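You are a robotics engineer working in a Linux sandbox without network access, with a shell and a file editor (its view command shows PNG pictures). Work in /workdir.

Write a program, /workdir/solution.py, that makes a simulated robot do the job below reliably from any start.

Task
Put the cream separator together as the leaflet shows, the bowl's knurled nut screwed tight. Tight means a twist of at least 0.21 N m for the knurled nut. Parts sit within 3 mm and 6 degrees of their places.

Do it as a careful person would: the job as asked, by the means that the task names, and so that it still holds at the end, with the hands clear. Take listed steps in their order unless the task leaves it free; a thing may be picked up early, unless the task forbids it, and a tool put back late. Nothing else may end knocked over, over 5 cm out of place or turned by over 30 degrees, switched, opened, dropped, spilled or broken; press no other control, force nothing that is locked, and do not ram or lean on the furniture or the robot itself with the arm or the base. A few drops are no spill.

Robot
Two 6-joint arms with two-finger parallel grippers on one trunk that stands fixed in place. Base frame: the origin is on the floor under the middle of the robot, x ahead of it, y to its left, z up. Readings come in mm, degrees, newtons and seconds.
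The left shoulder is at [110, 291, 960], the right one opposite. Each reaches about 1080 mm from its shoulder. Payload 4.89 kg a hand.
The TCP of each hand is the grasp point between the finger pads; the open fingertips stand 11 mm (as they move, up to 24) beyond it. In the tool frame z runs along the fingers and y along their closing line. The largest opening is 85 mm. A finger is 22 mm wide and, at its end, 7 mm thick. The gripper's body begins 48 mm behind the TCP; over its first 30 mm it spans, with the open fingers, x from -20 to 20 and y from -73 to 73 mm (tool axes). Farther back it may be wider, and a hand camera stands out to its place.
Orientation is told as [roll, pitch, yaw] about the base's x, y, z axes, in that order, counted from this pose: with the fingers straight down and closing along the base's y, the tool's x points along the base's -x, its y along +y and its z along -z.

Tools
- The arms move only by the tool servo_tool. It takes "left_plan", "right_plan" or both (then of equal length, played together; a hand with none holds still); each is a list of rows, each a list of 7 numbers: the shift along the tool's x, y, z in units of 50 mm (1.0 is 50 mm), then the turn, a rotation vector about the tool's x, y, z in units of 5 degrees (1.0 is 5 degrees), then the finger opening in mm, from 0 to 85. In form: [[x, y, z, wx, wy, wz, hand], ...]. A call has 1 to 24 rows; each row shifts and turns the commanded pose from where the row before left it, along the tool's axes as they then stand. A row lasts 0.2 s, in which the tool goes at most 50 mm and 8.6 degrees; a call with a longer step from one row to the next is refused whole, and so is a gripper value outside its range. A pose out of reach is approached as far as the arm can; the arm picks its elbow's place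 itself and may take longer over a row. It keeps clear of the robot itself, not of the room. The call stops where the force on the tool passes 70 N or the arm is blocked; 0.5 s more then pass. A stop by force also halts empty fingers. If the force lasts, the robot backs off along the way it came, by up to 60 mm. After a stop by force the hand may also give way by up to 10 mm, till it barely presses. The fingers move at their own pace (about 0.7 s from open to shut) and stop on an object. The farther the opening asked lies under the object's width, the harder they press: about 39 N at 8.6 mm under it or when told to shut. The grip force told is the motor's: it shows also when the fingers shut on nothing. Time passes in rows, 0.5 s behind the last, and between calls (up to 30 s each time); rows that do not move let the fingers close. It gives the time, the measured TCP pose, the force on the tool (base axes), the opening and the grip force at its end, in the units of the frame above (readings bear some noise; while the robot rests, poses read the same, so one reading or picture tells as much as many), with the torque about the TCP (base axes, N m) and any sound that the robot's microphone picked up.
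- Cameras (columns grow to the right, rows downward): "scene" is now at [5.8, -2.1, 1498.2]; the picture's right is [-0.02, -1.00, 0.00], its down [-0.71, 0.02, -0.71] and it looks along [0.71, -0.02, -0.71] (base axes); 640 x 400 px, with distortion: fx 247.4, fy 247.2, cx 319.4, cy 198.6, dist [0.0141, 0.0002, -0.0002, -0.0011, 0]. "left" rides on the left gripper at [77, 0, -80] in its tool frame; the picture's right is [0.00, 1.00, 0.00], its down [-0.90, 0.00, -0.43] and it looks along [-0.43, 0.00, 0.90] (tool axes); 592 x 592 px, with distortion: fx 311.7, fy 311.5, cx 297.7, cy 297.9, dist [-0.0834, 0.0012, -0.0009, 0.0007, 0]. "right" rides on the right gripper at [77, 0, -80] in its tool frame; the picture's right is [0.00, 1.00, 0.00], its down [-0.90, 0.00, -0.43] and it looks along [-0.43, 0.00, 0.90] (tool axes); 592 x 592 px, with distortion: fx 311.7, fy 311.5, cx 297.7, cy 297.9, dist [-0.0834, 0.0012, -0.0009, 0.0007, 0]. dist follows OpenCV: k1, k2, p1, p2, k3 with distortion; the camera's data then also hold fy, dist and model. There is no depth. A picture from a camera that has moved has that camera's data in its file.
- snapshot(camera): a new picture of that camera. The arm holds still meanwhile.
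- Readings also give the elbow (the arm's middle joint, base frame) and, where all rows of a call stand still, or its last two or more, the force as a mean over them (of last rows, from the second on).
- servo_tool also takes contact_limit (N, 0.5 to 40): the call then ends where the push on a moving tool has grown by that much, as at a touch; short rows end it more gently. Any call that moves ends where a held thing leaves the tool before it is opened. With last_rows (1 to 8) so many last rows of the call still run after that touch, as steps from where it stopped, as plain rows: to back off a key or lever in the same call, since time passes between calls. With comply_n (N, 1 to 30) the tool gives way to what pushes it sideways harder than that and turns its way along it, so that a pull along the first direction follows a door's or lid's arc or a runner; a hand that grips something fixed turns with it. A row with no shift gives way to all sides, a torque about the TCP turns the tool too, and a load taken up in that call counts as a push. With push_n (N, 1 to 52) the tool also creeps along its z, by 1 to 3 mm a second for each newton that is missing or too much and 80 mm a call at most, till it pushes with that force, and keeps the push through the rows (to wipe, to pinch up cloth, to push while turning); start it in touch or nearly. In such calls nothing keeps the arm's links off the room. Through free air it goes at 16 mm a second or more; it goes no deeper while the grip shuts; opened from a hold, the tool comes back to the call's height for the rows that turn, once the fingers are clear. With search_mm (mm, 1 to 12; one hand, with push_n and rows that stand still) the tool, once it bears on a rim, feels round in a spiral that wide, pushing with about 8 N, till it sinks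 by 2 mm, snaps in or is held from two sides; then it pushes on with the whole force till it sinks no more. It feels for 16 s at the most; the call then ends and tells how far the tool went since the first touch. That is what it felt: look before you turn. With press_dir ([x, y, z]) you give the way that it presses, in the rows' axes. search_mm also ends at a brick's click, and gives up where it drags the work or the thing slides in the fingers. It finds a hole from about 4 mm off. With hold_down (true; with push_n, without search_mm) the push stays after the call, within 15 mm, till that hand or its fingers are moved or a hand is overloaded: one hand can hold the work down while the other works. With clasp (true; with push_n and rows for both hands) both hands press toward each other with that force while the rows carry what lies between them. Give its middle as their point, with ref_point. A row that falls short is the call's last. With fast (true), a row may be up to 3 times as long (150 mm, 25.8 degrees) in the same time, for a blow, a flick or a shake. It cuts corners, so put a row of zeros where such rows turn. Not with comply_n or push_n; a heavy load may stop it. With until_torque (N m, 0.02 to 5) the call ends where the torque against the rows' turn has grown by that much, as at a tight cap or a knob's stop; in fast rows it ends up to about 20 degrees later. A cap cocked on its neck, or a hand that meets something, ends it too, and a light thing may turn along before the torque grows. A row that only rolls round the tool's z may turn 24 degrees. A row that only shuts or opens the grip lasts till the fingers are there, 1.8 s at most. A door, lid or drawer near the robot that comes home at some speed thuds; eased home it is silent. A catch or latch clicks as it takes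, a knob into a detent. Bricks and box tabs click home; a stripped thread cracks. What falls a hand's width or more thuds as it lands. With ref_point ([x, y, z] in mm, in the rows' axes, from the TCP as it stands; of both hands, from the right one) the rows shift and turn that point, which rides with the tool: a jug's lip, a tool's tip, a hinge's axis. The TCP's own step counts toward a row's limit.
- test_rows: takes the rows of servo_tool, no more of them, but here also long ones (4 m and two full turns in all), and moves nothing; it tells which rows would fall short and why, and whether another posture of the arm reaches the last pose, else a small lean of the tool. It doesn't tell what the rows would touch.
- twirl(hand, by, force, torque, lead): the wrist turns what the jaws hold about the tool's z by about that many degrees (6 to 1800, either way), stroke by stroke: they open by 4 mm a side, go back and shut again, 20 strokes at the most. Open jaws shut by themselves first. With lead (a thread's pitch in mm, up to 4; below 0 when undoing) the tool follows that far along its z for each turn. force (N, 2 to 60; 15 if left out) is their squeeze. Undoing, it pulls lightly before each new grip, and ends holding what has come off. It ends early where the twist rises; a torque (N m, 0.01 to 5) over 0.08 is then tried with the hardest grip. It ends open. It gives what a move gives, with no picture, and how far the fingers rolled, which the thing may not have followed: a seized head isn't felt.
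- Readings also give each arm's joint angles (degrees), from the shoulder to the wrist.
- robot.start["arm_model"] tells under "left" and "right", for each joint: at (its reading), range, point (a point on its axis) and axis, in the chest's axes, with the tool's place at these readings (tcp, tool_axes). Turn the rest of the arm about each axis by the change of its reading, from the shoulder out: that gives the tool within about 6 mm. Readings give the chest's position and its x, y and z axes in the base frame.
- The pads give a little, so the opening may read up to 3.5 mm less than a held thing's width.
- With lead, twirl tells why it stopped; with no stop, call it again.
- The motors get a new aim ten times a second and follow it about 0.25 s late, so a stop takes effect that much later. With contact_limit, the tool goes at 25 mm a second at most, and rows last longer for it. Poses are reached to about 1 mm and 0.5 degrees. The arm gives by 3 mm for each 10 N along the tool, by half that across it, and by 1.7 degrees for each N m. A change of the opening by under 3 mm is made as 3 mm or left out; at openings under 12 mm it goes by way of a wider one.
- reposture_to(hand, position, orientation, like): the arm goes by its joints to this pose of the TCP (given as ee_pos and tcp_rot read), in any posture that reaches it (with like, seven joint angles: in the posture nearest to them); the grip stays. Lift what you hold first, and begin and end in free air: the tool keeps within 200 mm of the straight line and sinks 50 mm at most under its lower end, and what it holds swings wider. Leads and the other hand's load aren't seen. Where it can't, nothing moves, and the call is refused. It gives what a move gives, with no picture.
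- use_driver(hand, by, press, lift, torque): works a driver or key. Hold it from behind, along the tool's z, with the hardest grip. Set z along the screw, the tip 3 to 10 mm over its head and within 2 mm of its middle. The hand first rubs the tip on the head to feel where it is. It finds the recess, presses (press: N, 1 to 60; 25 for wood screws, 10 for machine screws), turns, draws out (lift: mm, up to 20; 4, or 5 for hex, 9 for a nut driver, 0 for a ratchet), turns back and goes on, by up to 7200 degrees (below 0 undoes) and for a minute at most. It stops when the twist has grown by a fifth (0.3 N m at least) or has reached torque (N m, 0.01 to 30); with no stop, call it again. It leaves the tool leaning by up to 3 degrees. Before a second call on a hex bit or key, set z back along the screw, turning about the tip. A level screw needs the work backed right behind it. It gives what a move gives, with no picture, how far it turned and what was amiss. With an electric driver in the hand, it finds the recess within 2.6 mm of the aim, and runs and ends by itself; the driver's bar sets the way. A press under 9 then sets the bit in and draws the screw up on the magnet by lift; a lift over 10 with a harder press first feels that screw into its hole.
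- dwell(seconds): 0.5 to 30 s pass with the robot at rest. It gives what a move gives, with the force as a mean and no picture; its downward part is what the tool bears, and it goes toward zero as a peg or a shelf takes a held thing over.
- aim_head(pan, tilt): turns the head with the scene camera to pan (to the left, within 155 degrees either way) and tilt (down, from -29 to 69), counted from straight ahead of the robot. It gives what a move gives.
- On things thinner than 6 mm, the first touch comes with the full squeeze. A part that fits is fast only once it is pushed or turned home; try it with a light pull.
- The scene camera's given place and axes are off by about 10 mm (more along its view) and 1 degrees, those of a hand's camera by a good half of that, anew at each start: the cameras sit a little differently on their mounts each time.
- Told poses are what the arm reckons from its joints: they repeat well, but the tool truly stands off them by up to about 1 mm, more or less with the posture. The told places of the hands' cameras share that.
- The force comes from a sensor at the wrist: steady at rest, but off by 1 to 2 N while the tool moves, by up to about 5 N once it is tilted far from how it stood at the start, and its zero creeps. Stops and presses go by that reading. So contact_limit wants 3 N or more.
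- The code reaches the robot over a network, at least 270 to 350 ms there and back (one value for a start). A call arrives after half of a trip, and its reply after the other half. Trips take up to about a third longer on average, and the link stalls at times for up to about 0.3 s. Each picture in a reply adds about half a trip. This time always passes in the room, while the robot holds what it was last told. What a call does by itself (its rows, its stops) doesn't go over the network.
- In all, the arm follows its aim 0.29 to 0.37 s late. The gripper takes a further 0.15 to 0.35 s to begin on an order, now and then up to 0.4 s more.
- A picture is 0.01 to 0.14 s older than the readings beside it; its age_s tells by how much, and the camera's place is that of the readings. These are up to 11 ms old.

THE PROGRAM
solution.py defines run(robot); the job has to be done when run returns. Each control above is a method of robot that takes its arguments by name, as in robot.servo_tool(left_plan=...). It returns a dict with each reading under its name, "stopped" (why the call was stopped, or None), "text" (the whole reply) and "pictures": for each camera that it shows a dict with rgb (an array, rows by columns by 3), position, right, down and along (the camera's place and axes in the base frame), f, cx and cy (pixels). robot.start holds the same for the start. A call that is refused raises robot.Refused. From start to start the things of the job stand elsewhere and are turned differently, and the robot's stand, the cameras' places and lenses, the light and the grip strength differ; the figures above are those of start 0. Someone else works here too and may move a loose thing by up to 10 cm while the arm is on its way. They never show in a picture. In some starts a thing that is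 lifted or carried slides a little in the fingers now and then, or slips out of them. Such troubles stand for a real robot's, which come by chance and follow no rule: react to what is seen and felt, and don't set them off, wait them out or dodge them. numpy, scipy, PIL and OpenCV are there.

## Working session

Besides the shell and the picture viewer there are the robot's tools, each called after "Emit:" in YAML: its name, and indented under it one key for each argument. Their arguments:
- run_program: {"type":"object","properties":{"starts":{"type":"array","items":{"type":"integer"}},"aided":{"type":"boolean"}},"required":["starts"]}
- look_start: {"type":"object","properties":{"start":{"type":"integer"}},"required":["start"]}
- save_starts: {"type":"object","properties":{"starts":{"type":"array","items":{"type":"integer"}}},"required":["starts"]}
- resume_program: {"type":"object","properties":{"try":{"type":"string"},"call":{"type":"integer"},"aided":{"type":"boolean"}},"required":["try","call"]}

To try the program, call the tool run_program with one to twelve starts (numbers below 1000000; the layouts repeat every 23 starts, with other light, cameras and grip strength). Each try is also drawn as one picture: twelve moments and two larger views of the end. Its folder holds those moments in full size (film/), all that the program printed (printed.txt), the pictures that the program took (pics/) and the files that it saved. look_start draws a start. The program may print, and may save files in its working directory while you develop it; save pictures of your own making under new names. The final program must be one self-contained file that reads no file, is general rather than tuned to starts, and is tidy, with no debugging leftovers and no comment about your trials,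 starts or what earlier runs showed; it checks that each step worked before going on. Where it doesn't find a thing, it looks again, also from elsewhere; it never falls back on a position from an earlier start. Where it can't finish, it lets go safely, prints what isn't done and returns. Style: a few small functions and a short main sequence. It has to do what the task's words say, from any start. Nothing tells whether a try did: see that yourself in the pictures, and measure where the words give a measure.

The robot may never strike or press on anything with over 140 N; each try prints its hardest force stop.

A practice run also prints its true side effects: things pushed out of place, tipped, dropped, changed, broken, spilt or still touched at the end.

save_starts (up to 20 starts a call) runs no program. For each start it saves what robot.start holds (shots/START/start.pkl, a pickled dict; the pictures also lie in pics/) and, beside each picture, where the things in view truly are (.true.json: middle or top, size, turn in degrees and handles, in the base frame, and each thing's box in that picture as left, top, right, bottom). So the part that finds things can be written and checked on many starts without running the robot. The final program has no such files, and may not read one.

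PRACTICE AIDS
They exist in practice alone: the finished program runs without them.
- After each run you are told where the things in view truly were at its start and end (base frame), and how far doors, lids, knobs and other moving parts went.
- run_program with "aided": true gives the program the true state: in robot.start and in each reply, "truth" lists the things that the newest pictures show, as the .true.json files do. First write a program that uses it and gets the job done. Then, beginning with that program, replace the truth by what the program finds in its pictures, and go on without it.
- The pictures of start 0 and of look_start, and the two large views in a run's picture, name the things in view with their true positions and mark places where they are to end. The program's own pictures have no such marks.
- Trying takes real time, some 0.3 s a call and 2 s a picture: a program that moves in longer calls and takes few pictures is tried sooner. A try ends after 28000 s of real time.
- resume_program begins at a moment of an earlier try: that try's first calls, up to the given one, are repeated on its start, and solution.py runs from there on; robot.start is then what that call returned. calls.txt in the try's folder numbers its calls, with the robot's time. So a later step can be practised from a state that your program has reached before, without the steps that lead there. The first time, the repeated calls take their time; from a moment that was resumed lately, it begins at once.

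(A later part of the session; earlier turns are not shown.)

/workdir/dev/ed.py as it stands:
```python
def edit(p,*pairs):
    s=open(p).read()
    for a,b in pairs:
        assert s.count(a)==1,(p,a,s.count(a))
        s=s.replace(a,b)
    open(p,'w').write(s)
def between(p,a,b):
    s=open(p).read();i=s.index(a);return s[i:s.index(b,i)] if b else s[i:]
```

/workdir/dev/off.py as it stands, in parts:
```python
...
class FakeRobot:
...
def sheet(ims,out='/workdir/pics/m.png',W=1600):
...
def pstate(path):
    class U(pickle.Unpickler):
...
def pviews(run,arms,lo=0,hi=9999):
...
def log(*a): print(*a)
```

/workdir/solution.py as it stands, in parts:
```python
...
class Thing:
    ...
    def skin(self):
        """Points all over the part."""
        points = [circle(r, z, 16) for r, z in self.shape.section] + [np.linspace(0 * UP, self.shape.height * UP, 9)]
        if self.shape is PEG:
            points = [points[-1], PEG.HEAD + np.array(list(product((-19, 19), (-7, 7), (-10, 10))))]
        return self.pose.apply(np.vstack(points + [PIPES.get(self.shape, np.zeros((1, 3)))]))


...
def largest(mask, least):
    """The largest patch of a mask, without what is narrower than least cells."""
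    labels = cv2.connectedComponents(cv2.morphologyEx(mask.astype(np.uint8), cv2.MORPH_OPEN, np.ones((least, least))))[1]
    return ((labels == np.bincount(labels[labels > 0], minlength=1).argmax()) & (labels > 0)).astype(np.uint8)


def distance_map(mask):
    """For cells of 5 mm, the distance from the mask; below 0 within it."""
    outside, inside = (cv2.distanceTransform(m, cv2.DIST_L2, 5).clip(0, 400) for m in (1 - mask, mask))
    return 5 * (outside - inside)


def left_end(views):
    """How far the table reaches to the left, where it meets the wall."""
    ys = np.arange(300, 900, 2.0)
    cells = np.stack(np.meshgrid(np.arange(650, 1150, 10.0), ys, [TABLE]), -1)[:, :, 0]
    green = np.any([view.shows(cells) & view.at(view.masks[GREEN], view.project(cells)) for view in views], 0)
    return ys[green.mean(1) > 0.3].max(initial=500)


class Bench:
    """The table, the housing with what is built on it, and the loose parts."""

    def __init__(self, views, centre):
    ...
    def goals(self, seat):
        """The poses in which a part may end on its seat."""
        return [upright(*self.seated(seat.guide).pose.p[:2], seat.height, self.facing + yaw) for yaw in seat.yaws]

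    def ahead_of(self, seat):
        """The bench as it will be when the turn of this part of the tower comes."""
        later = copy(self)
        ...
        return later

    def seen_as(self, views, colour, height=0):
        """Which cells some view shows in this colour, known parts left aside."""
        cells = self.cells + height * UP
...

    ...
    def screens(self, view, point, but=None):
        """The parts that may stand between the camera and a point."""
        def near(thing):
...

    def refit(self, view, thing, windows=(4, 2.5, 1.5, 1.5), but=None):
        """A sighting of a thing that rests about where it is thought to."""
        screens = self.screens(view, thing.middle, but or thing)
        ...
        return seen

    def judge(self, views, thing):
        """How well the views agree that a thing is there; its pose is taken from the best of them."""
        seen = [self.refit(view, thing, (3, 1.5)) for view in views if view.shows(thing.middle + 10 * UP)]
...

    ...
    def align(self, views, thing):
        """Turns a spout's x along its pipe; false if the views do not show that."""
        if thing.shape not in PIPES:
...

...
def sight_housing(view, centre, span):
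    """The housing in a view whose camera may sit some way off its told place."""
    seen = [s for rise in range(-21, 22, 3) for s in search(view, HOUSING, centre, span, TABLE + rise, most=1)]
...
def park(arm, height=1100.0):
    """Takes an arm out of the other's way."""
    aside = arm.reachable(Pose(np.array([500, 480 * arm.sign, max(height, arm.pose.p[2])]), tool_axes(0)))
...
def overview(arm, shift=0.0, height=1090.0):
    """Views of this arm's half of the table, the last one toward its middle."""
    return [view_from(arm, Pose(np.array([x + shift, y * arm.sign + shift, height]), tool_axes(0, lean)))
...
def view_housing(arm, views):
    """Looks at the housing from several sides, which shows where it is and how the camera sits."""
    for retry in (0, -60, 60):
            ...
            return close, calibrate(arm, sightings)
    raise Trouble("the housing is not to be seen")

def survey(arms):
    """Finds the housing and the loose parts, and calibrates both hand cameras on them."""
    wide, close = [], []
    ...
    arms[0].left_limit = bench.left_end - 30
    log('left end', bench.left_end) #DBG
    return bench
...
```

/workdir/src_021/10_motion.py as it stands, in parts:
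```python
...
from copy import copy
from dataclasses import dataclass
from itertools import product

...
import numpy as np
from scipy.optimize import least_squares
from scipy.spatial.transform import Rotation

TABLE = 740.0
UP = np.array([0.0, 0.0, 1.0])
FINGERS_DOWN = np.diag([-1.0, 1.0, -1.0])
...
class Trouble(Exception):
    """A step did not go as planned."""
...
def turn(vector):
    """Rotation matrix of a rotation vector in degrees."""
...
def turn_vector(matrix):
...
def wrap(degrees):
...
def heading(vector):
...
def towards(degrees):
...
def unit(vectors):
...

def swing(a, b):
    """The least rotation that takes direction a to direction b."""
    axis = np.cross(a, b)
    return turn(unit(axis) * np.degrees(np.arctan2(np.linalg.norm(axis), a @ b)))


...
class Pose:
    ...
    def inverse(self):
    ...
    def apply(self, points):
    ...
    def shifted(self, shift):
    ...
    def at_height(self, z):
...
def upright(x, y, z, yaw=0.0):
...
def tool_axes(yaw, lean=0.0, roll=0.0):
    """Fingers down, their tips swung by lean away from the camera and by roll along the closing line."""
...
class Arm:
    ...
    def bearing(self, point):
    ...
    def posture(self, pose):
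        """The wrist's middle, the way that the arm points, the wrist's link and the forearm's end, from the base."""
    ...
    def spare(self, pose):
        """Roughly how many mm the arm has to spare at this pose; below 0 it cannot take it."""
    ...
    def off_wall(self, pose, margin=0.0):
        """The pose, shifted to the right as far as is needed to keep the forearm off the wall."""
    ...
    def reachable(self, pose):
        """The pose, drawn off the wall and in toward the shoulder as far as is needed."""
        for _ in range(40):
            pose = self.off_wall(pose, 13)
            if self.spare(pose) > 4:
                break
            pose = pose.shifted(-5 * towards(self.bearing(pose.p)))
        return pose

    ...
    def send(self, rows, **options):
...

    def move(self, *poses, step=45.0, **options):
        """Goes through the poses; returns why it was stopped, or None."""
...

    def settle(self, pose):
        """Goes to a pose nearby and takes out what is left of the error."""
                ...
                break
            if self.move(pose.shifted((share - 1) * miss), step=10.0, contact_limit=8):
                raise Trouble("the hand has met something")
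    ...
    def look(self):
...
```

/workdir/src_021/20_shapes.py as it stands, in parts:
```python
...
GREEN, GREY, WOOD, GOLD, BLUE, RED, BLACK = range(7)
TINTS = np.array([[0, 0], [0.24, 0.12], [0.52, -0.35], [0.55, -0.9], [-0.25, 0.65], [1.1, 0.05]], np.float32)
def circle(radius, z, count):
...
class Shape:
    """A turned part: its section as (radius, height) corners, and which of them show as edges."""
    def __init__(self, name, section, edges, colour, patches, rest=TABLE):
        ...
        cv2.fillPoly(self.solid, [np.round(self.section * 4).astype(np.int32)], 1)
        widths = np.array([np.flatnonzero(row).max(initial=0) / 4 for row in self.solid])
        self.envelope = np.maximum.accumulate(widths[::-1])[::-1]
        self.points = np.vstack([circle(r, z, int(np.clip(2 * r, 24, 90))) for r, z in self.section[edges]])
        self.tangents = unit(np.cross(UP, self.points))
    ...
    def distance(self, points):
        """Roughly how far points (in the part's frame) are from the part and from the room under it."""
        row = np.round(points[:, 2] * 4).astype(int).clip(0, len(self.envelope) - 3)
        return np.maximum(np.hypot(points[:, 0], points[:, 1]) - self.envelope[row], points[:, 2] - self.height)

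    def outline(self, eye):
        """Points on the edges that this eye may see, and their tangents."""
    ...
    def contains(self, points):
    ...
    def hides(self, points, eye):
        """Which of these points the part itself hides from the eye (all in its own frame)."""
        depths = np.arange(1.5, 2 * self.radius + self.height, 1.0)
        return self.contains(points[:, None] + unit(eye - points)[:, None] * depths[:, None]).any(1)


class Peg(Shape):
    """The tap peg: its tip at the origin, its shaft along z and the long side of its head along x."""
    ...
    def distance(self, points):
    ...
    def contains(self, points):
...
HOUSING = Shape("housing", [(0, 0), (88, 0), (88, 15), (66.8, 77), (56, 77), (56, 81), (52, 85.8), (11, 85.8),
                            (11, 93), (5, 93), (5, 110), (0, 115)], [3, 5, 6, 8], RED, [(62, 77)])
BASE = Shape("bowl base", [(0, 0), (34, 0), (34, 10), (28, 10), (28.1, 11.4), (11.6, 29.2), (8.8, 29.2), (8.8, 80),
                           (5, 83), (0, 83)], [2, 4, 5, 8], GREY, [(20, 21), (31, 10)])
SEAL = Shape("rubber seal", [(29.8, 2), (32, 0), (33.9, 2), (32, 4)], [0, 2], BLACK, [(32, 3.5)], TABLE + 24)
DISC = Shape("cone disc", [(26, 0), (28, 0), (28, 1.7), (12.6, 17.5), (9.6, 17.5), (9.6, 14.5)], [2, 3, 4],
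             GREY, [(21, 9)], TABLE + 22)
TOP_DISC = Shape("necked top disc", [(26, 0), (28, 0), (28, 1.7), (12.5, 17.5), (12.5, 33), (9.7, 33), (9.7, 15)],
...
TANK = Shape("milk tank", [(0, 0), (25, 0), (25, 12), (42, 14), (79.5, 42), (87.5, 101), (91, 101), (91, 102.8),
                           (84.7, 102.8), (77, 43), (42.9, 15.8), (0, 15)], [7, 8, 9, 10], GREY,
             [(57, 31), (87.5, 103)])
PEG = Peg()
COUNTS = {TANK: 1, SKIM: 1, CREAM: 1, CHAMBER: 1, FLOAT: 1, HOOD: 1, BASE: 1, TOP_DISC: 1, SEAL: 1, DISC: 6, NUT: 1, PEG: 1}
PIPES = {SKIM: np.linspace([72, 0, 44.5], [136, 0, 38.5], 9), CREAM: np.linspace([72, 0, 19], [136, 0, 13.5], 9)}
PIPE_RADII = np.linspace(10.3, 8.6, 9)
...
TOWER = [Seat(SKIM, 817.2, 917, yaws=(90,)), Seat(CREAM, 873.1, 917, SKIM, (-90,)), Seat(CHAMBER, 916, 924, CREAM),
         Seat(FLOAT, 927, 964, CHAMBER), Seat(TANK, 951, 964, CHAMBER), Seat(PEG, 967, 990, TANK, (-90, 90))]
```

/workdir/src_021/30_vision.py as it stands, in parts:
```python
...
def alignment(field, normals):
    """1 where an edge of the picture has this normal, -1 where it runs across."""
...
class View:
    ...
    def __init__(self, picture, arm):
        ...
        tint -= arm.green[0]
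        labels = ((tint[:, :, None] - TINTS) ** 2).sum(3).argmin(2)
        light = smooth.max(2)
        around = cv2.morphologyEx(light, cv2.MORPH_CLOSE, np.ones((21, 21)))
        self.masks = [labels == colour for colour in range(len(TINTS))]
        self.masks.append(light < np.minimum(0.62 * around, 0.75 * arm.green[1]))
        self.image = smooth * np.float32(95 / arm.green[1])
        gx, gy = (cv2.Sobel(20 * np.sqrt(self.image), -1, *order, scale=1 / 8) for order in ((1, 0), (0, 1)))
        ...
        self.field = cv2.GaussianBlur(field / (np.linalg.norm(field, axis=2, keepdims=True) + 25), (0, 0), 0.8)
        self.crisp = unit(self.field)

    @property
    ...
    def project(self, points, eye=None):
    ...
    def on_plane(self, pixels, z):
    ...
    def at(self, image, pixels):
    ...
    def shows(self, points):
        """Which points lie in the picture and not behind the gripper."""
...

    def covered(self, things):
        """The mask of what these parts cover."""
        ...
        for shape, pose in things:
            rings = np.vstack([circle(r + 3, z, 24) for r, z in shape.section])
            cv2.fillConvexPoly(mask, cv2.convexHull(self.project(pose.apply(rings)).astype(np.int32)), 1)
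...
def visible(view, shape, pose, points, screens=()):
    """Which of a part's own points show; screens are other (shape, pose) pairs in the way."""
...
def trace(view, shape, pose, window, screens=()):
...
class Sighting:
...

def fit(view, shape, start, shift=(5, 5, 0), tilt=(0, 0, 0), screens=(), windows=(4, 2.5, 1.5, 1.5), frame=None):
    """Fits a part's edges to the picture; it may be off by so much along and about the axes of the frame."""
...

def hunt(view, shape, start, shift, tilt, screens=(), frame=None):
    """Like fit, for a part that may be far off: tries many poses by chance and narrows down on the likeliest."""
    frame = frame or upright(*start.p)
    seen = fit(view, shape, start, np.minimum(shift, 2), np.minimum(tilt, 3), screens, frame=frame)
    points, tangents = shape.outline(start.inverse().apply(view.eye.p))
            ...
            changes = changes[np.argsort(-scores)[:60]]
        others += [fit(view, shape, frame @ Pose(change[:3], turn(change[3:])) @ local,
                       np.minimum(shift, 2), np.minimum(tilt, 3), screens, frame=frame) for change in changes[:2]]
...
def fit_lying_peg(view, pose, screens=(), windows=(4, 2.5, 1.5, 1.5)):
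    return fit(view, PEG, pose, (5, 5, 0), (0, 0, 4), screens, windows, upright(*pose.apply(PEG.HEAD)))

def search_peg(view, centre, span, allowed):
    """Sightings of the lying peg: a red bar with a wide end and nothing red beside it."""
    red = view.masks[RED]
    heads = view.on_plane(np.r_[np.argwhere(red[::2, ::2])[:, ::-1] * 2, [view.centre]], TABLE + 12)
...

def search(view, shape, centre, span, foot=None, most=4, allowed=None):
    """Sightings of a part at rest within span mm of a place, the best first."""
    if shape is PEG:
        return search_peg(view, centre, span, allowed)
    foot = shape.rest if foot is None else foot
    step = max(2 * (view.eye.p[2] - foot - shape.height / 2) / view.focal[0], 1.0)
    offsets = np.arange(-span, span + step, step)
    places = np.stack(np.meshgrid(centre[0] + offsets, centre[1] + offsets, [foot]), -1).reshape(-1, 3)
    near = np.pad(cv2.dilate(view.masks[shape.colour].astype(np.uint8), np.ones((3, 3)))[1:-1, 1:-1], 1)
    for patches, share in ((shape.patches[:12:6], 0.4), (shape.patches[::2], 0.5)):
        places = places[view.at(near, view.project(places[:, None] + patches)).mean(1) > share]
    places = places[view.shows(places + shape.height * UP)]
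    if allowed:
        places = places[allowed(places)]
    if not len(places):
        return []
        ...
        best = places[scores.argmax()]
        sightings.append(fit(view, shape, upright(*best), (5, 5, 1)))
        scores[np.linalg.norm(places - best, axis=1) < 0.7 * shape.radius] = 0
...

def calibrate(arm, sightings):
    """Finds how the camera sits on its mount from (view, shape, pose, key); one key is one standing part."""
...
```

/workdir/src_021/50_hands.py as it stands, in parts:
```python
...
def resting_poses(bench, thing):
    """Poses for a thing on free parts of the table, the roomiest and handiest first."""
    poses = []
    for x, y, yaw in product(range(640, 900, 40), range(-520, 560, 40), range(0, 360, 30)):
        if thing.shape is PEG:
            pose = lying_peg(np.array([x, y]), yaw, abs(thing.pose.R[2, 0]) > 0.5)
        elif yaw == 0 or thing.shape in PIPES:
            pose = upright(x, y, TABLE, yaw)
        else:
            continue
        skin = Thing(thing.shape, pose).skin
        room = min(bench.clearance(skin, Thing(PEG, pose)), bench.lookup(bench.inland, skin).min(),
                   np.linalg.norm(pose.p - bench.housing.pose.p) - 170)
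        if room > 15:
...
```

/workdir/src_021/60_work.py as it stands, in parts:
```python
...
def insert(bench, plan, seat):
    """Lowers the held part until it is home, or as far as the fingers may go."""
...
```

```bash
cd /workdir && cat > /tmp/e1.py <<'E'
import sys; sys.path.insert(0,'dev')
from ed import *
p='src/10_motion.py'
edit(p,
("from dataclasses import dataclass\n","from dataclasses import dataclass, replace\n"),
("from scipy.optimize","from scipy import ndimage\nfrom scipy.optimize"),
("def swing(a, b):",'''def angle_between(a, b):
    return np.degrees(np.arctan2(np.linalg.norm(np.cross(a, b)), a @ b))


def apart(a, b):
    """The distance between places, seen from above."""
    return np.linalg.norm((np.asarray(a)[..., :2] - np.asarray(b)[..., :2]), axis=-1)


def swing(a, b):'''),
('''    axis = np.cross(a, b)
    return turn(unit(axis) * np.degrees(np.arctan2(np.linalg.norm(axis), a @ b)))
''','''    return turn(unit(np.cross(a, b)) * angle_between(a, b))
'''),
('''        for _ in range(40):
            pose = self.off_wall(pose, 13)
            if self.spare(pose) > 4:
                break
            pose = pose.shifted(-5 * towards(self.bearing(pose.p)))
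''','''        for _ in range(80):
            pose = self.off_wall(pose, 13)
            if np.linalg.norm(self.posture(pose)[3]) < 809:
                break
            pose = pose.shifted(-4 * towards(self.bearing(pose.p)))
'''),
(between(p,"    def move(self","    def settle"),'''    def follow(self, waypoints, **options):
        """Goes along poses that lie close together; false if the hand was stopped or fell short."""
        path = [self.pose]
        for waypoint in map(self.off_wall, waypoints + waypoints[-1:]):
            path += self.line(path[-1], waypoint, 48) if np.linalg.norm(waypoint.p - path[-1].p) > 48 else [waypoint]
        for first in range(0, len(path) - 1, 24):
            leg = path[first:first + 25]
            steps = [a.inverse() @ b for a, b in zip(leg, leg[1:])]
            self.send([[*(s.p / 50), *(turn_vector(s.R) / 5)] for s in steps], **options)
            if self.reply["stopped"] or np.linalg.norm(self.pose.p - leg[-1].p) > 8:
                return False
        return True

    def move(self, *poses, step=45.0, **options):
        """Goes straight from pose to pose; false if the hand was stopped or fell short."""
        path = [self.pose]
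        for pose in poses:
            path += self.line(path[-1], pose, step)
        return self.follow(path[1:], **options)

    def roam(self, *poses):
        """Like move, through free air, and only as far as the arm reaches."""
        path = [self.pose]
        for pose in poses:
            path += self.line(path[-1], self.reachable(pose), 45)
        return self.follow([self.reachable(pose) for pose in path[1:]])

'''),
("            if self.move(pose.shifted((share","            if not self.move(pose.shifted((share"),
)
p='src/20_shapes.py'
edit(p,
('''        widths = np.array([np.flatnonzero(row).max(initial=0) / 4 for row in self.solid])
        self.envelope = np.maximum.accumulate(widths[::-1])[::-1]
''','''        underneath = np.maximum.accumulate(self.solid[::-1])[::-1][::2, ::2]
        self.gaps = cv2.distanceTransform(1 - np.pad(underneath, (0, 200)), cv2.DIST_L2, 5) / 2
'''),
(between(p,'        row = np.round(points[:, 2] * 4)','    def outline'),'''        spots = np.round(2 * np.c_[points[:, 2], apart(points, 0 * UP)]).astype(int)
        return self.gaps[tuple(spots.clip(0, np.array(self.gaps.shape) - 1).T)]

'''),
('''        depths = np.arange(1.5, 2 * self.radius + self.height, 1.0)
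        return self.contains(points[:, None] + unit(eye - points)[:, None] * depths[:, None]).any(1)

''','''        depths = np.arange(1.5, 2 * self.radius + self.height, 1.0)[:, None]
        return np.concatenate([self.contains(some[:, None] + unit(eye - some)[:, None] * depths).any(1)
                               for some in np.array_split(points, len(points) // 500 + 1)])


class AllRound(Shape):
    """A part as it shows from any side: with all its corners, and with the lines along its flanks."""

    def __init__(self, shape):
        corners = shape.section
        sides = [(a, b) for a, b in zip(corners, np.roll(corners, -1, 0)) if a[0] + b[0] and np.hypot(*(b - a)) > 6]
        middles = [(a + b) / 2 + 0.4 * unit(b - a)[::-1] * [1, -1] for a, b in sides]
        super().__init__(shape.name, corners, np.flatnonzero(corners[:, 0]), shape.colour, middles)
        self.flanks = [(a, b) for a, b in sides if b[1] > a[1] + 5]

    def outline(self, eye):
        points, tangents = [self.points], [self.tangents]
        for a, b in self.flanks:
            outward, upward = unit(b - a)
            cosine = (upward * a[0] + outward * (eye[2] - a[1])) / (upward * np.hypot(*eye[:2]) + 1e-6)
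            line = np.linspace(a, b, int(np.hypot(*(b - a)) / 2))[1:-1] + 0.4 * np.array([upward, -outward])
            for sign in (-1, 1) if abs(cosine) < 1 else ():
                plane = np.array([towards(heading(eye) + sign * np.degrees(np.arccos(cosine))), UP])
                points.append(line @ plane)
                tangents.append(np.tile(unit(b - a) @ plane, (len(line), 1)))
        return np.vstack(points), np.vstack(tangents)

'''),
("PEG = Peg()\n",'''PEG = Peg()
STAND = Shape("stand", [(0, 0), (12.5, 0), (12.5, 37), (8, 43), (0, 43)], [2], WOOD, [(4, 43)])
'''),
("PIPES = {","ALL_ROUND = {shape: shape if shape in (SEAL, PEG) else AllRound(shape) for shape in COUNTS}\nPIPES = {"),
)
p='src/30_vision.py'
edit(p,
('''        labels = ((tint[:, :, None] - TINTS) ** 2).sum(3).argmin(2)
''','''        self.labels = np.argmin([((tint - colour) ** 2).sum(2) for colour in TINTS], 0).astype(np.uint8)
'''),
('''        self.masks = [labels == colour for colour in range(len(TINTS))]
        self.masks.append(light < np.minimum(0.62 * around, 0.75 * arm.green[1]))
''','''        self.dark = light < np.minimum(0.62 * around, 0.75 * arm.green[1])
'''),
('''        self.crisp = unit(self.field)
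''','''
    def mask(self, colour):
        return self.dark if colour == BLACK else self.labels == colour
'''),
(between(p,"def fit(view","def hunt"),'''def appraise(found, shape, pose, screens):
    """The shares of a part's edges that are matched, of its faces that have its colour, and of it that shows."""
    view, eye = found.view, pose.inverse().apply(found.view.eye.p)
    aligned = alignment(unit(view.at(view.field, found.pixels)), found.normals) > 0.75
    hits = (np.abs(found.errors(pose)) < 0.9) * aligned * np.minimum(2 * found.weights, 1)
    patches = shape.patches[visible(view, shape, pose, shape.patches, screens)]
    colours = view.at(view.mask(shape.colour), view.project(pose.apply(patches)))
    bare = ~shape.hides(shape.outline(eye)[0], eye)
    return hits.mean(), colours.sum() / max(len(colours), 4), len(hits) / max(bare.sum(), 1)


def fit(views, shape, start, shift=(5, 5, 0), tilt=(0, 0, 0), screens=(), windows=(4, 2.5, 1.5, 1.5), frame=None):
    """Fits a part's edges to the pictures; it may be off by so much along and about the axes of the frame."""
    def posed(change):
        return frame @ Pose(change[:3], turn(change[3:])) @ local

    def errors(change):
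        return np.concatenate([found.errors(posed(change)) for found in traces])

    frame = frame or upright(*start.p)
    local, change = frame.inverse() @ start, np.zeros(6)
    prior = np.diag(1 / np.square(np.r_[shift, tilt] + 0.01))
    for window in windows:
        traces = [found for view in views if (found := trace(view, shape, posed(change), window, screens))]
        if not traces:
            return Sighting(start, 0, 0, 0)
        for _ in range(2):
            misses = errors(change)
            slopes = np.stack([(errors(change + d) - misses) * 100 for d in np.eye(6) / 100], 1)
            weighted = slopes.T * np.concatenate([found.weights for found in traces]) / (1 + (3 * misses / window) ** 2)
            change -= np.linalg.solve(weighted @ slopes + prior, weighted @ misses + prior @ change)
    return Sighting(posed(change), *np.mean([appraise(found, shape, posed(change), screens) for found in traces], 0))


'''),
("seen = fit(view, shape, start, np.min","seen = fit([view], shape, start, np.min"),
("others += [fit(view, shape,","others += [fit([view], shape,"),
("return fit(view, PEG,","return fit([view], PEG,"),
("sightings.append(fit(view, shape,","sightings.append(fit([view], shape,"),
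("red = view.masks[RED]","red = view.mask(RED)"),
("view.masks[shape.colour].astype","view.mask(shape.colour).astype"),
("def calibrate(",'''def directions(count):
    """Directions spread evenly all round."""
    heights = np.linspace(1, -1, count)
    return [np.sqrt(1 - z * z) * towards(137.5 * i) + z * UP for i, z in enumerate(heights)]


def match_map(view, field, shape, pose, shifts):
    """How well the picture's edges run along the part's outline when that is shifted by so many pixels."""
    eye = pose.inverse().apply(view.eye.p)
    points, tangents = (marks[::2] for marks in shape.outline(eye))
    bare = ~shape.hides(points, eye)
    pixels, normals = view.normals(pose.apply(points[bare]), tangents[bare] @ pose.R.T)
    return alignment(view.at(field, pixels + shifts[:, None]), normals).sum(1) / (bare.sum() + 30)


def locate(views, shape, centre, screens):
    """The likeliest sighting of a part that lies in any attitude, with its middle near this place."""
    middles = centre + np.array(list(product(np.arange(-30, 31, 2.5), repeat=3)))
    middle, fields, shifts = shape.height / 2 * UP, [], []
    for view in views:
        fields.append(cv2.GaussianBlur(view.field * ~view.covered(screens, -2)[..., None], (0, 0), 2))
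        pixels = 3 * np.round((view.project(middles) - view.project(centre)) / 3)
        shifts.append(np.unique(pixels, axis=0, return_inverse=True))
    guesses = []
    for direction in directions(400):
        axes = swing(UP, direction + 1e-6)
        scores = sum(match_map(view, field, shape, Pose(centre - axes @ middle, axes), distinct)[index.ravel()]
                     for view, field, (distinct, index) in zip(views, fields, shifts))
        guesses.append((scores.max(), Pose(middles[scores.argmax()] - axes @ middle, axes)))
    seen = [fit(views, shape, pose, (5, 5, 5), (8, 8, 8), (), (6, 4, 3, 2, 1.5), upright(*pose.apply(middle)))
            for _, pose in sorted(guesses, key=lambda guess: -guess[0])[:25]]
    return max(seen, key=lambda sighting: sighting.match)


def calibrate('''),
('''    def covered(self, things):''','''    def covered(self, things, margin=3):'''),
("circle(r + 3, z, 24)","circle(max(r + margin, 0), z, 24)"),
)
E
python3 /tmp/e1.py && grep -n "masks\|fit(view" src/*.py
```

```text
src/30_vision.py:174:def fit(views, shape, start, shift=(5, 5, 0), tilt=(0, 0, 0), screens=(), windows=(4, 2.5, 1.5, 1.5), frame=None):
src/30_vision.py:320:    seen = [fit(views, shape, pose, (5, 5, 5), (8, 8, 8), (), (6, 4, 3, 2, 1.5), upright(*pose.apply(middle)))
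src/40_bench.py:35:        right = view.at(view.masks[shape.colour], view.project(points))
src/40_bench.py:64:    green = np.any([view.shows(cells) & view.at(view.masks[GREEN], view.project(cells)) for view in views], 0)
src/40_bench.py:112:        return np.any([view.shows(cells) & view.at(view.masks[colour] & ~view.covered(self.things), view.project(cells))
src/40_bench.py:141:        seen = fit(view, *thing, (4, 4, 0.3), screens=screens, windows=windows)
src/40_bench.py:147:        seen = [self.refit(view, thing, (3, 1.5)) for view in views if view.shows(thing.middle + 10 * UP)]
src/40_bench.py:209:    seen = [fit(view, HOUSING, s.pose, (5, 5, 5), (0.3, 0.3, 0)) for s in sorted(seen, key=lambda s: -s.worth)[:4]]
src/40_bench.py:264:        sightings = [(view, thing, fit(view, *thing, (5, 5, 1), screens=bench.screens(view, thing.pose.p, thing)))
src/60_work.py:23:    seen = bench.refit(view, thing)
src/60_work.py:27:        seen = max([seen] + [bench.refit(view, Thing(thing.shape, pose), but=thing) for pose in poses], key=lambda s: s.worth)
src/60_work.py:107:    seen = fit(view, *guide, (1, 1, 0), screens=[plan.carried] + [t for t in bench.stack if t is not guide])
src/60_work.py:142:    seen = max((fit(view, shape, goal.shifted(rise * UP), (1, 1, 3), (2, 2, 3), screens) for rise in (0, 3, 6, -3)),
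src/60_work.py:189:        seen = max((fit(view, NUT, nut.pose.shifted(-sink * UP), (1, 1, 3), (2, 2, 0)) for sink in range(-2, 7)),
```

```bash
cd /workdir && cat > src/40_bench.py <<'E'


# ---------------------------------------------------------------- what stands where

@dataclass(eq=False)
class Thing:
    shape: Shape
    pose: Pose

    def __iter__(self):
        return iter((self.shape, self.pose))

    @property
    def middle(self):
        return self.pose.apply(self.shape.height / 2 * UP)

    @property
    def tilt(self):
        return angle_between(self.pose.R[:, 2], UP)

    @property
    def fallen(self):
        """Whether the part lies otherwise than it does at rest on the table."""
        if self.shape is PEG:
            return abs(self.tilt - 87) > 6 or self.pose.p[2] > TABLE + 9
        return self.tilt > 6

    @property
    def skin(self):
        """Points all over the part."""
        points = [circle(r, z, 16) for r, z in self.shape.section] + [np.linspace(0 * UP, self.shape.height * UP, 9)]
        if self.shape is PEG:
            points = [points[-1], PEG.HEAD + np.array(list(product((-19, 19), (-7, 7), (-10, 10))))]
        return self.pose.apply(np.vstack(points + [PIPES.get(self.shape, np.zeros((1, 3)))]))


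def best_turn(views, thing, marks, radii=None, screens=(), period=360):
    """The turn at which a row of marks shows the part's colour, and edges at these radii; and how well it does."""
    shape, pose = thing
    angles = np.arange(0, period, 0.5)
    local = np.array([marks @ turn(angle * UP).T for angle in angles])
    points = pose.apply(local)
    along = unit(points[:, -1:] - points[:, :1])
    votes, counts = np.zeros((2, len(angles)))
    for view in views:
        seen = visible(view, shape, pose, local.reshape(-1, 3), screens).reshape(len(angles), -1)
        right = view.at(view.mask(shape.colour), view.project(points))
        if radii is not None:
            side = radii[:, None] * unit(np.cross(along, view.eye.p - points))
            pixels, normals = view.normals(np.array([points + side, points - side]), along)
            right = (0.4 + 0.6 * right) * alignment(view.at(view.field, pixels), normals).mean(0)
        votes, counts = votes + (seen * right).sum(1), counts + seen.sum(1)
    share = votes / np.maximum(counts, len(marks) * 0.7)
    near = np.arange(-24, 25)
    peak = max(range(len(angles)), key=lambda i: share[(i + near[22:-22]) % len(angles)].sum())
    weights = np.maximum(share[(peak + near) % len(angles)] - 0.5 * share[peak], 0)
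    return angles[peak] + 0.5 * near @ weights / max(weights.sum(), 1e-6), share[peak]


def largest(mask, least):
    """The largest patch of a mask, without what is narrower than least cells."""
    labels = ndimage.label(ndimage.binary_opening(mask, np.ones((least, least))))[0]
    return ((labels == np.bincount(labels[labels > 0], minlength=1).argmax()) & (labels > 0)).astype(np.uint8)


def distance_map(mask):
    """For cells of 5 mm, the distance from the mask; below 0 within it."""
    outside, inside = (cv2.distanceTransform(m, cv2.DIST_L2, 5).clip(0, 400) for m in (1 - mask, mask))
    return 5 * (outside - inside)


def left_end(views):
    """How far the table reaches to the left, where it meets the wall."""
    ys = np.arange(300, 900, 2.0)
    cells = np.stack(np.meshgrid(np.arange(650, 1150, 10.0), ys, [TABLE]), -1)[:, :, 0]
    green = np.any([view.shows(cells) & view.at(view.mask(GREEN), view.project(cells)) for view in views], 0)
    return ys[green.mean(1) > 0.3].max(initial=500)


class Bench:
    """The table, the housing with what is built on it, and the loose parts."""

    def __init__(self, views, centre):
        self.housing = Thing(HOUSING, upright(*centre, TABLE))
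        feet = np.vstack([np.array([[98, 0, 6], [101, 0, 6]]) @ turn(a * UP).T for a in (60, 180, 300)])
        self.facing = (best_turn(views, self.housing, feet, period=120)[0] + 60) % 120 - 60
        self.stack, self.loose, self.stands = [self.housing], [], []
        self.last_seen, self.tried, self.searches = {}, [], 0
        self.cells = np.stack(np.meshgrid(np.arange(400, 1400, 5.0), np.arange(-900, 900, 5.0), [TABLE]), -1)[:, :, 0]
        top = largest(self.seen_as(views, GREEN), 5)
        self.inland = -distance_map(cv2.fillConvexPoly(top, cv2.convexHull(cv2.findNonZero(top)), 1))
        self.to_leaflet = self.to_board = self.left_end = None

    def map_fixtures(self, views):
        """Maps the board, its stands and the leaflet, and finds the table's end at the wall."""
        self.left_end = left_end(views)
        wood = cv2.morphologyEx(self.seen_as(views, WOOD, 10).astype(np.uint8), cv2.MORPH_CLOSE, np.ones((9, 9)))
        self.to_board = distance_map(largest(wood & (self.inland > 0), 25))
        tall = self.seen_as(views, GREY) & ~self.seen_as(views, GREEN)
        self.to_leaflet = distance_map(largest(tall & (self.to_board > 10) & (self.inland > 15), 9))
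        self.stands = [Thing(STAND, thing.pose.at_height(TABLE)) for thing in self.loose if thing.shape.rest > TABLE]

    @property
    def things(self):
        return self.stack + self.loose

    def missing(self, shape):
        return COUNTS[shape] - sum(thing.shape is shape for thing in self.things)

    def forget(self, thing):
        self.loose.remove(thing)
        self.last_seen[thing.shape] = thing.middle

    def seated(self, shape):
        return next(thing for thing in self.stack if thing.shape is shape)

    def goals(self, seat):
        """The poses in which a part may end on its seat."""
        return [upright(*self.seated(seat.guide).pose.p[:2], seat.height, self.facing + yaw) for yaw in seat.yaws]

    def ahead_of(self, seat):
        """The bench as it will be when the turn of this part of the tower comes."""
        later = copy(self)
        for earlier in TOWER[:TOWER.index(seat)]:
            if all(thing.shape is not earlier.shape for thing in self.stack):
                later.stack = later.stack + [Thing(earlier.shape, later.goals(earlier)[0])]
                later.loose = [thing for thing in later.loose if thing.shape is not earlier.shape]
        return later

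    def seen_as(self, views, colour, height=0):
        """Which cells some view shows in this colour, known parts left aside."""
        cells = self.cells + height * UP
        return np.any([view.shows(cells) & view.at(view.mask(colour) & ~view.covered(self.things), view.project(cells))
                       for view in views], 0)

    def lookup(self, grid, points):
        index = np.round((points[..., :2] - self.cells[0, 0, :2]) / 5).astype(int)
        return grid[index[..., 1].clip(0, grid.shape[0] - 1), index[..., 0].clip(0, grid.shape[1] - 1)]

    def on_stand(self, places):
        return np.any([apart(places, stand.pose.p) < 6 for stand in self.stands], 0)

    def room_for(self, shape, places, level=TABLE):
        """At which places a part can rest at this level, and is not in another's place."""
        free = self.lookup(self.inland, places) > 5
        if self.stands and shape is not PEG:
            free &= self.on_stand(places) if level > TABLE else self.lookup(self.to_board, places) > 0
        for thing in [self.housing] + self.loose:
            if thing.shape is not PEG:
                least = 0.8 * sum(45 if s is TANK else s.radius for s in (thing.shape, shape))
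                free &= apart(places, thing.pose.p) > least
        return free

    def screens(self, view, point, but=None):
        """The parts that may stand between the camera and a point."""
        def near(thing):
            line, offset = (view.eye.p - point)[:2], (thing.pose.p - point)[:2]
            share = np.clip(offset @ line / max(line @ line, 1), 0, 1)
            return np.linalg.norm(offset - share * line) < thing.shape.radius + 60
        return [thing for thing in self.things if thing is not but and thing.shape.height > 40 and near(thing)]

    def refit(self, view, thing, windows=(4, 2.5, 1.5, 1.5), but=None):
        """A sighting of a thing that rests about where it is thought to."""
        screens = self.screens(view, thing.middle, but or thing)
        if thing.shape is PEG:
            return fit_lying_peg(view, thing.pose, screens, windows)
        seen = fit([view], *thing, (4, 4, 0.3), screens=screens, windows=windows)
        seen.pose = Pose(seen.pose.at_height(thing.pose.p[2]).p, thing.pose.R)
        return seen

    def judge(self, views, thing, unseen=0.0):
        """How well the views agree that a thing is there; its pose is taken from the best of them."""
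        seen = [self.refit(view, thing, (3, 1.5)) for view in views if view.shows(thing.middle + 10 * UP)]
        seen = sorted((s for s in seen if s.share > 0.4), key=lambda s: -s.worth)[:2]
        if not seen:
            return unseen
        thing.pose = seen[0].pose
        return np.mean([s.worth for s in seen]) * (0.8 + 0.1 * len(seen))

    def suspects(self, views, shape, level):
        """What looks like a part at rest at this level, in any of the views."""
        found = []
        for view in views:
            for seen in search(view, shape, view.on_plane(view.centre, TABLE)[0], 400, level, self.missing(shape) + 2,
                               lambda places: self.room_for(shape, places, level)):
                thing = Thing(shape, seen.pose if shape is PEG else upright(*seen.pose.p[:2], level))
                if seen.worth > 0.35 and all(np.linalg.norm(thing.middle - other.middle) > 4 for other in found):
                    found.append(thing)
        return found

    def take_stock(self, views, shapes=COUNTS, least=0.45):
        """Adds the parts that the views show at rest and that are not known yet."""
        for shape in filter(self.missing, shapes):
            levels = {shape.rest, TABLE} if self.stands else {shape.rest}
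            found = [(self.judge(views, thing), level, thing)
                     for level in levels for thing in self.suspects(views, shape, level)]
            for worth, level, thing in sorted(found, key=lambda entry: -entry[0]):
                log('  stock', shape.name, thing.middle, round(worth, 2)) if worth > 0.3 else None #DBG
                if self.missing(shape) and worth > least and self.room_for(shape, thing.middle[None], level)[0]:
                    self.align(views, thing)
                    self.loose.append(thing)

    def align(self, views, thing):
        """Turns a spout's x along its pipe; false if the views do not show that."""
        if thing.shape not in PIPES:
            return True
        others = [other for other in self.things if other is not thing and other.shape.radius > 40]
        yaw, share = best_turn(views, thing, PIPES[thing.shape], PIPE_RADII, others)
        log('  pipe', thing.shape.name, round(heading(thing.pose.R[:, 0]), 1), 'by', round(wrap(yaw), 1), round(share, 2)) #DBG
        if share > 0.3:
            thing.pose = thing.pose @ upright(0, 0, 0, yaw)
        return share > 0.3

    def odd_patches(self, view, shape):
        """The mask of what has a part's colour and lies over the table, and is no known thing."""
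        alike = [thing for thing in self.things if shape.colour in (thing.shape.colour, BLACK) or thing is self.housing]
        known = view.covered(alike)
        pixels = np.r_[np.argwhere(view.mask(shape.colour) & ~known), [(0, 0)]]
        ground = view.on_plane(pixels[:, ::-1], TABLE)
        odd = (self.lookup(self.inland, ground) > 0) & (self.lookup(self.to_leaflet, ground) > 10) & view.shows(ground)
        mask = np.zeros(known.shape, np.uint8)
        mask[tuple(pixels[odd].T)] = 1
        if shape is not SEAL:
            mask = cv2.morphologyEx(mask, cv2.MORPH_OPEN, np.ones((5, 5)))
        for patch in cv2.findContours(cv2.dilate(mask, np.ones((7, 7))), cv2.RETR_EXTERNAL, cv2.CHAIN_APPROX_SIMPLE)[0]:
            if len(patch) > 8:
                cv2.fillConvexPoly(mask, cv2.convexHull(patch), 1)
        return mask > 0, known

    def strays(self, views, shape, near):
        """Places where several views show something that may be this part, the likeliest first."""
        cells = self.cells[::2, ::2, None] + np.arange(6, 330, 12)[:, None] * UP
        room = np.any([apart(cells, thing.middle) < thing.shape.radius for thing in self.stack], 0)
        room = (room | (cells[..., 2] < TABLE + 2 * shape.radius + 50)) & (self.lookup(self.inland, cells) > 0)
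        ayes, noes = np.zeros((2, room.sum()))
        for view in views:
            shown, pixels = view.shows(cells[room]), view.project(cells[room])
            odd, known = (view.at(mask, pixels) for mask in self.odd_patches(view, shape))
            ayes, noes = ayes + (shown & odd), noes + (shown & ~odd & ~known)
        solid = np.zeros(room.shape, bool)
        solid[room] = (ayes >= 2) & (noes <= ayes / 3)
        labels, count = ndimage.label(solid)
        lumps = [cells[labels == label] for label in range(1, count + 1)]
        lumps = [lump for lump in lumps if len(lump) > min(shape.radius ** 2 * shape.height / 3000, 20) + 1]
        log('  strays', [(l.mean(0).round().tolist(), len(l)) for l in lumps][:9]) #DBG
        lumps.sort(key=lambda lump: (apart(lump.mean(0), near) + 150) / min(len(lump), 2 * shape.radius) ** 0.5)
        return [lump.mean(0) for lump in lumps]

    def clearance(self, points, but=None):
        """The least distance of points from the other parts, the stands, the leaflet and the wall."""
        gaps = [np.maximum(self.lookup(self.to_leaflet, points) + 0.2 * (points[:, 2] - TABLE), points[:, 2] - 1080),
                self.left_end + 25 - points[:, 1]]
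        if but is None or but.skin[:, 2].min() < BOARD - 3:
            gaps.append(np.maximum(self.lookup(self.to_board, points), points[:, 2] - BOARD))
        for thing in self.things + self.stands:
            local = thing.pose.inverse().apply(points)
            if thing is not but:
                gaps.append(thing.shape.distance(local))
            if thing.shape in PIPES:
                offsets = local[:, None] - PIPES[thing.shape]
                gaps.append(np.maximum(np.linalg.norm(offsets[..., :2], axis=2), offsets[..., 2]).min(1) - 10)
        return np.min(gaps)

    def headroom(self, points):
        """How far points have to rise to pass over everything; loose parts may have been moved a little."""
        tops = np.full(len(points), TABLE + 45)
        for thing in self.things:
            skin, middle = thing.skin, thing.middle
            near = apart(points, middle) < apart(skin, middle).max() + (20 if thing in self.stack else 100)
            tops[near] = np.maximum(tops[near], skin[:, 2].max())
        return max((tops + 20 - points[:, 2]).max(), 0)


# ---------------------------------------------------------------- the first look round

def sight_housing(view, centre, span):
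    """The housing in a view whose camera may sit some way off its told place."""
    seen = [s for rise in range(-21, 22, 3) for s in search(view, HOUSING, centre, span, TABLE + rise, most=1)]
    seen = [fit([view], HOUSING, s.pose, (5, 5, 5), (0.3, 0.3, 0)) for s in sorted(seen, key=lambda s: -s.worth)[:4]]
    return max((s for s in seen if s.worth > 0.55), key=lambda s: s.worth, default=None)


def park(arm, height=1100.0):
    """Takes an arm out of the other's way."""
    aside = arm.reachable(Pose(np.array([500, 480 * arm.sign, max(height, arm.pose.p[2])]), tool_axes(0)))
    if apart(arm.pose.p, aside.p) > 25 or arm.pose.p[2] < height - 10:
        arm.roam(arm.pose.at_height(aside.p[2]), aside)


def view_from(arm, pose):
    arm.opening = 85.0
    arm.roam(pose)
    return arm.look()


def overview(arm, shift=0.0, height=1090.0):
    """Views of this arm's half of the table, the last one toward its middle."""
    return [view_from(arm, Pose(np.array([x + shift, y * arm.sign + shift, height]), tool_axes(0, lean)))
            for x, y, lean in ((630, 440, 0), (850, 400, 20), (760, 100, 5))]


def view_housing(arm, views):
    """Looks at the housing from several sides, which shows where it is and how the camera sits."""
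    for retry in (0, -60, 60):
        seen = sight_housing((overview(arm, retry) if retry else views)[-1], (780, 0), 280)
        if seen is None:
            continue
        bearing = arm.bearing(seen.pose.p) + retry / 3
        above = arm.reachable(Pose(seen.pose.at_height(990).p, tool_axes(bearing)))
        close = [view_from(arm, Pose(above.p - drop * UP, tool_axes(bearing + yaw)))
                 for drop, yaw in ((0, 0), (70, -100), (70, 0), (70, 100))]
        sightings = [(view, HOUSING, s.pose, HOUSING) for view in close if (s := sight_housing(view, seen.pose.p, 30))]
        arm.roam(above)
        if len(sightings) >= 3:
            return close, calibrate(arm, sightings)
    raise Trouble("the housing is not to be seen")


def survey(arms):
    """Finds the housing and the loose parts, and calibrates both hand cameras on them."""
    wide, close, centres = [], [], []
    park(arms[1])
    arms[0].left_limit = left_end([view_from(arms[0], Pose(np.array([630, 320, 1090.0]), tool_axes(0)))]) - 50
    for arm in arms:
        wide += overview(arm)
        views, centre = view_housing(arm, wide)
        close += views
        park(arm)
    bench = Bench(wide + close, centre)
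    bench.take_stock(wide + close[::4])
    for arm in arms:
        sightings = [(view, thing, fit([view], *thing, (5, 5, 1), screens=bench.screens(view, thing.pose.p, thing)))
                     for thing in bench.things for view in wide + close if view.arm is arm and thing.shape is not PEG]
        centres.append(calibrate(arm, [(view, key.shape, s.pose, key) for view, key, s in sightings if s.worth > 0.6]))
    bench.housing.pose = upright(*np.mean(centres, 0), TABLE)
    log('centres', centres) #DBG
    for thing in bench.loose:
        bench.judge(wide + close, thing)
    bench.take_stock(wide + close[::4])
    bench.map_fixtures(wide + close)
    arms[0].left_limit = bench.left_end - 30
    log('left end', bench.left_end) #DBG
    return bench
E
cat > /tmp/e2.py <<'E'
import sys; sys.path.insert(0,'dev')
from ed import *
edit('src/10_motion.py',("TABLE = 740.0\n","TABLE, BOARD = 740.0, 748.0\n"))
edit('src/30_vision.py',
('''def search(view, shape, centre, span, foot=None, most=4, allowed=None):
    """Sightings of a part at rest within span mm of a place, the best first."""''','''def search(view, shape, centre, span, foot, most, allowed=lambda places: np.ones(len(places), bool)):
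    """Sightings of a part that rests at the height foot within span mm of a place, the best first."""'''),
("    foot = shape.rest if foot is None else foot\n",""),
('''    places = places[view.shows(places + shape.height * UP)]
    if allowed:
        places = places[allowed(places)]
''','''    places = places[view.shows(places + shape.height * UP) & allowed(places)]
'''),
("    middles = centre + np.array(list(product(np.arange(-30, 31, 2.5), repeat=3)))\n","    middles = centre + (20 + shape.radius / 3) * np.array(list(product(np.linspace(-1, 1, 25), repeat=3)))\n"),
)
E
python3 /tmp/e2.py
cat > dev/t_loc.py <<'E'
from off import *
def upgrade(bench):
    bench.stands=[Thing(STAND,t.pose.at_height(TABLE)) for t in bench.loose if t.shape.rest>TABLE];bench.last_seen={};bench.tried=[];bench.searches=0
def ov(v,shape,pose,sc=3):
    im=cv2.resize(v.rgb,None,fx=sc,fy=sc,interpolation=cv2.INTER_CUBIC);im=(255*(im/255)**.7).astype(np.uint8)
    P,_=shape.outline(pose.inverse().apply(v.eye.p));U=v.project(pose.apply(P));P=P[visible(v,shape,pose,P)]
    for u in v.project(pose.apply(P)): cv2.circle(im,tuple(int(x) for x in((u+.5)*sc-.5).round()),1,(0,255,255),-1)
    a=np.clip(U.min(0)-14,0,560).astype(int)*sc;b=np.clip(U.max(0)+14,30,592).astype(int)*sc
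    return im[a[1]:b[1],a[0]:b[0]][::-1,::-1]
if __name__=='__main__':
  ims=[]
  for run,si,lo,hi,shape,near in(('021_start19',0,51,62,BASE,(711,222)),('021_start6',-1,176,187,DISC,(743,12))):
    S=sorted(glob.glob(f'../runs/{run}/state_*'));arms,b0,_=pstate(S[0]);upgrade(b0);arms,bench,_=pstate(S[si]);upgrade(bench);bench.stands=b0.stands
    bench.loose=[t for t in bench.loose if t.shape is not shape]
    V=pviews(run,arms,lo,hi);t=time.time();places=bench.strays(V,shape,np.array(near));print(places[:3],time.time()-t)
    V=[v for v in V if v.shows(places[0])];t=time.time()
    s=locate(V,ALL_ROUND[shape],places[0],bench.things);th=Thing(shape,s.pose);print(len(V),th.middle,th.tilt,s.match,s.colour,s.share,time.time()-t)
    ims+=[ov(v,ALL_ROUND[shape],s.pose,4) for v in V]
  sheet(ims)
E
cd dev && python3 t_loc.py
```

```text
  strays [([666.0, -308.0, 775.0], 69), ([1099.0, 143.0, 802.0], 124), ([664.0, 232.0, 775.0], 142)]
[array([663.52, 231.9 , 775.24]), array([1098.71,  143.15,  801.65]), array([ 665.94, -308.12,  774.7 ])] 1.1349141597747803
3 [660.05 220.98 769.46] 108.92601421778063 0.4687933747967084 0.6844623655913978 0.7990023420628404 8.372266292572021
  strays [([570.0, -335.0, 754.0], 12), ([664.0, -305.0, 780.0], 78), ([1153.0, -1.0, 776.0], 235), ([1140.0, 127.0, 825.0], 243), ([682.0, 92.0, 777.0], 129), ([570.0, 212.0, 757.0], 15)]
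[array([682.02,  91.94, 777.07]), array([ 664.23, -305.26,  779.54]), array([1153.23,   -1.19,  775.77])] 1.20084810256958
2 [680.24  90.52 770.02] 22.375931892754647 0.6947066932916641 0.9166666666666667 1.0036496350364965 3.0685923099517822
```

View /workdir/pics/m.png

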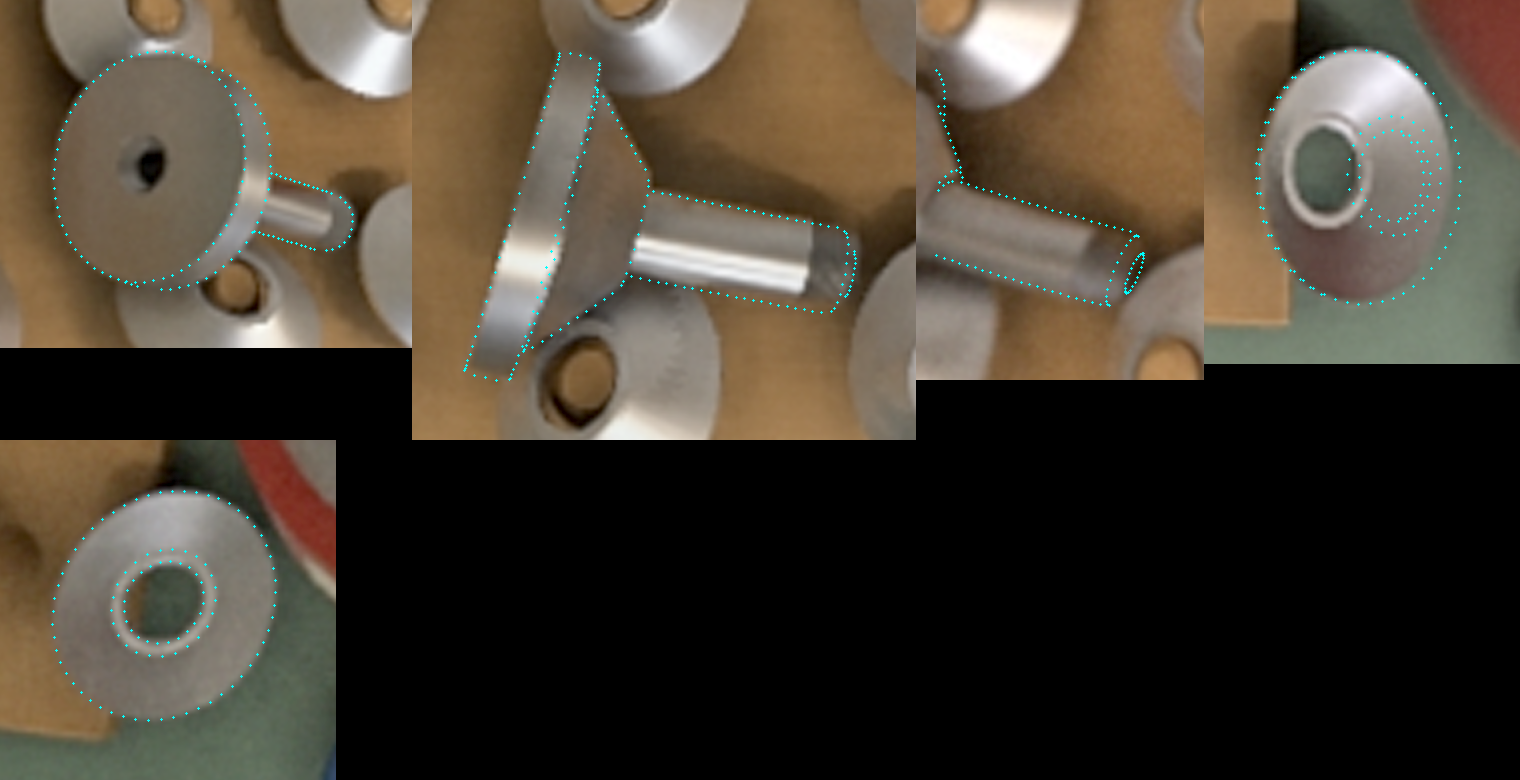

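```bash
cd /workdir && cat > /tmp/e3.py <<'E'
import sys; sys.path.insert(0,'dev')
from ed import *
edit('src/20_shapes.py',
('''        super().__init__(shape.name, corners, np.flatnonzero(corners[:, 0]), shape.colour, middles)
''','''        super().__init__(shape.name, corners, [1], shape.colour, middles)
        self.points = np.vstack([circle(r, z, int(30 + r / 2)) for r, z in corners if r])
        self.tangents = unit(np.cross(UP, self.points))
'''),
('''[(0, 0), (34, 0), (34, 10), (28, 10), (28.1, 11.4), (11.6, 29.2), (8.8, 29.2), (8.8, 80),
                           (5, 83), (0, 83)]''','''[(6.5, 0), (34, 0), (34, 10), (28, 10), (28.1, 11.4), (11.6, 29.2), (8.8, 29.2), (8.8, 80),
                           (5, 83), (0, 83), (0, 22), (5, 22)]'''),
('''(9.6, 17.5), (9.6, 14.5)], [2, 3, 4],
             GREY,''','''(9.6, 17.5), (9.6, 15.8), (11.6, 15.8)],
             [2, 3, 4], GREY,'''),
)
edit('src/30_vision.py',
(between('src/30_vision.py',"    seen = [fit(views, shape, pose, (5, 5, 5), (8","def calibrate"),'''    poses = []
    for _, pose in sorted(guesses, key=lambda guess: -guess[0]):
        if len(poses) < 25 and all(angle_between(pose.R[:, 2], other.R[:, 2]) > 12 for other in poses):
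            poses.append(pose)
    seen = [fit(views, shape, pose, (5, 5, 5), (8, 8, 8), (), (6, 4, 3, 2, 1.5), upright(*pose.apply(middle)))
            for pose in poses]
    log('  locate', [(round(Thing(shape, s.pose).tilt), round(s.match, 2)) for s in sorted(seen, key=lambda s: -s.match)[:8]]) #DBG
    return max(seen, key=lambda sighting: sighting.match)


'''))
E
python3 /tmp/e3.py; cd dev && python3 t_loc.py 2>&1 | grep -v strays | sed 's/np.float64//g'
```

```text
[array([663.52, 231.9 , 775.24]), array([1098.71,  143.15,  801.65]), array([ 665.94, -308.12,  774.7 ])] 2.2070605754852295
  locate [(110, (0.39)), (130, (0.32)), (102, (0.31)), (109, (0.29)), (64, (0.19)), (81, (0.18)), (135, (0.17)), (147, (0.17))]
3 [659.31 221.04 768.51] 109.58831711650681 0.392946720123291 0.7403549382716049 0.8301494476933072 9.161017656326294
[array([682.02,  91.94, 777.07]), array([ 664.23, -305.26,  779.54]), array([1153.23,   -1.19,  775.77])] 1.9516191482543945
  locate [(23, (0.63)), (22, (0.63)), (22, (0.58)), (24, (0.55)), (26, (0.55)), (10, (0.55)), (154, (0.54)), (154, (0.54))]
2 [680.27  90.37 770.46] 23.325588926479845 0.6324134767055511 0.9166666666666667 1.0034482758620689 3.635673999786377
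```

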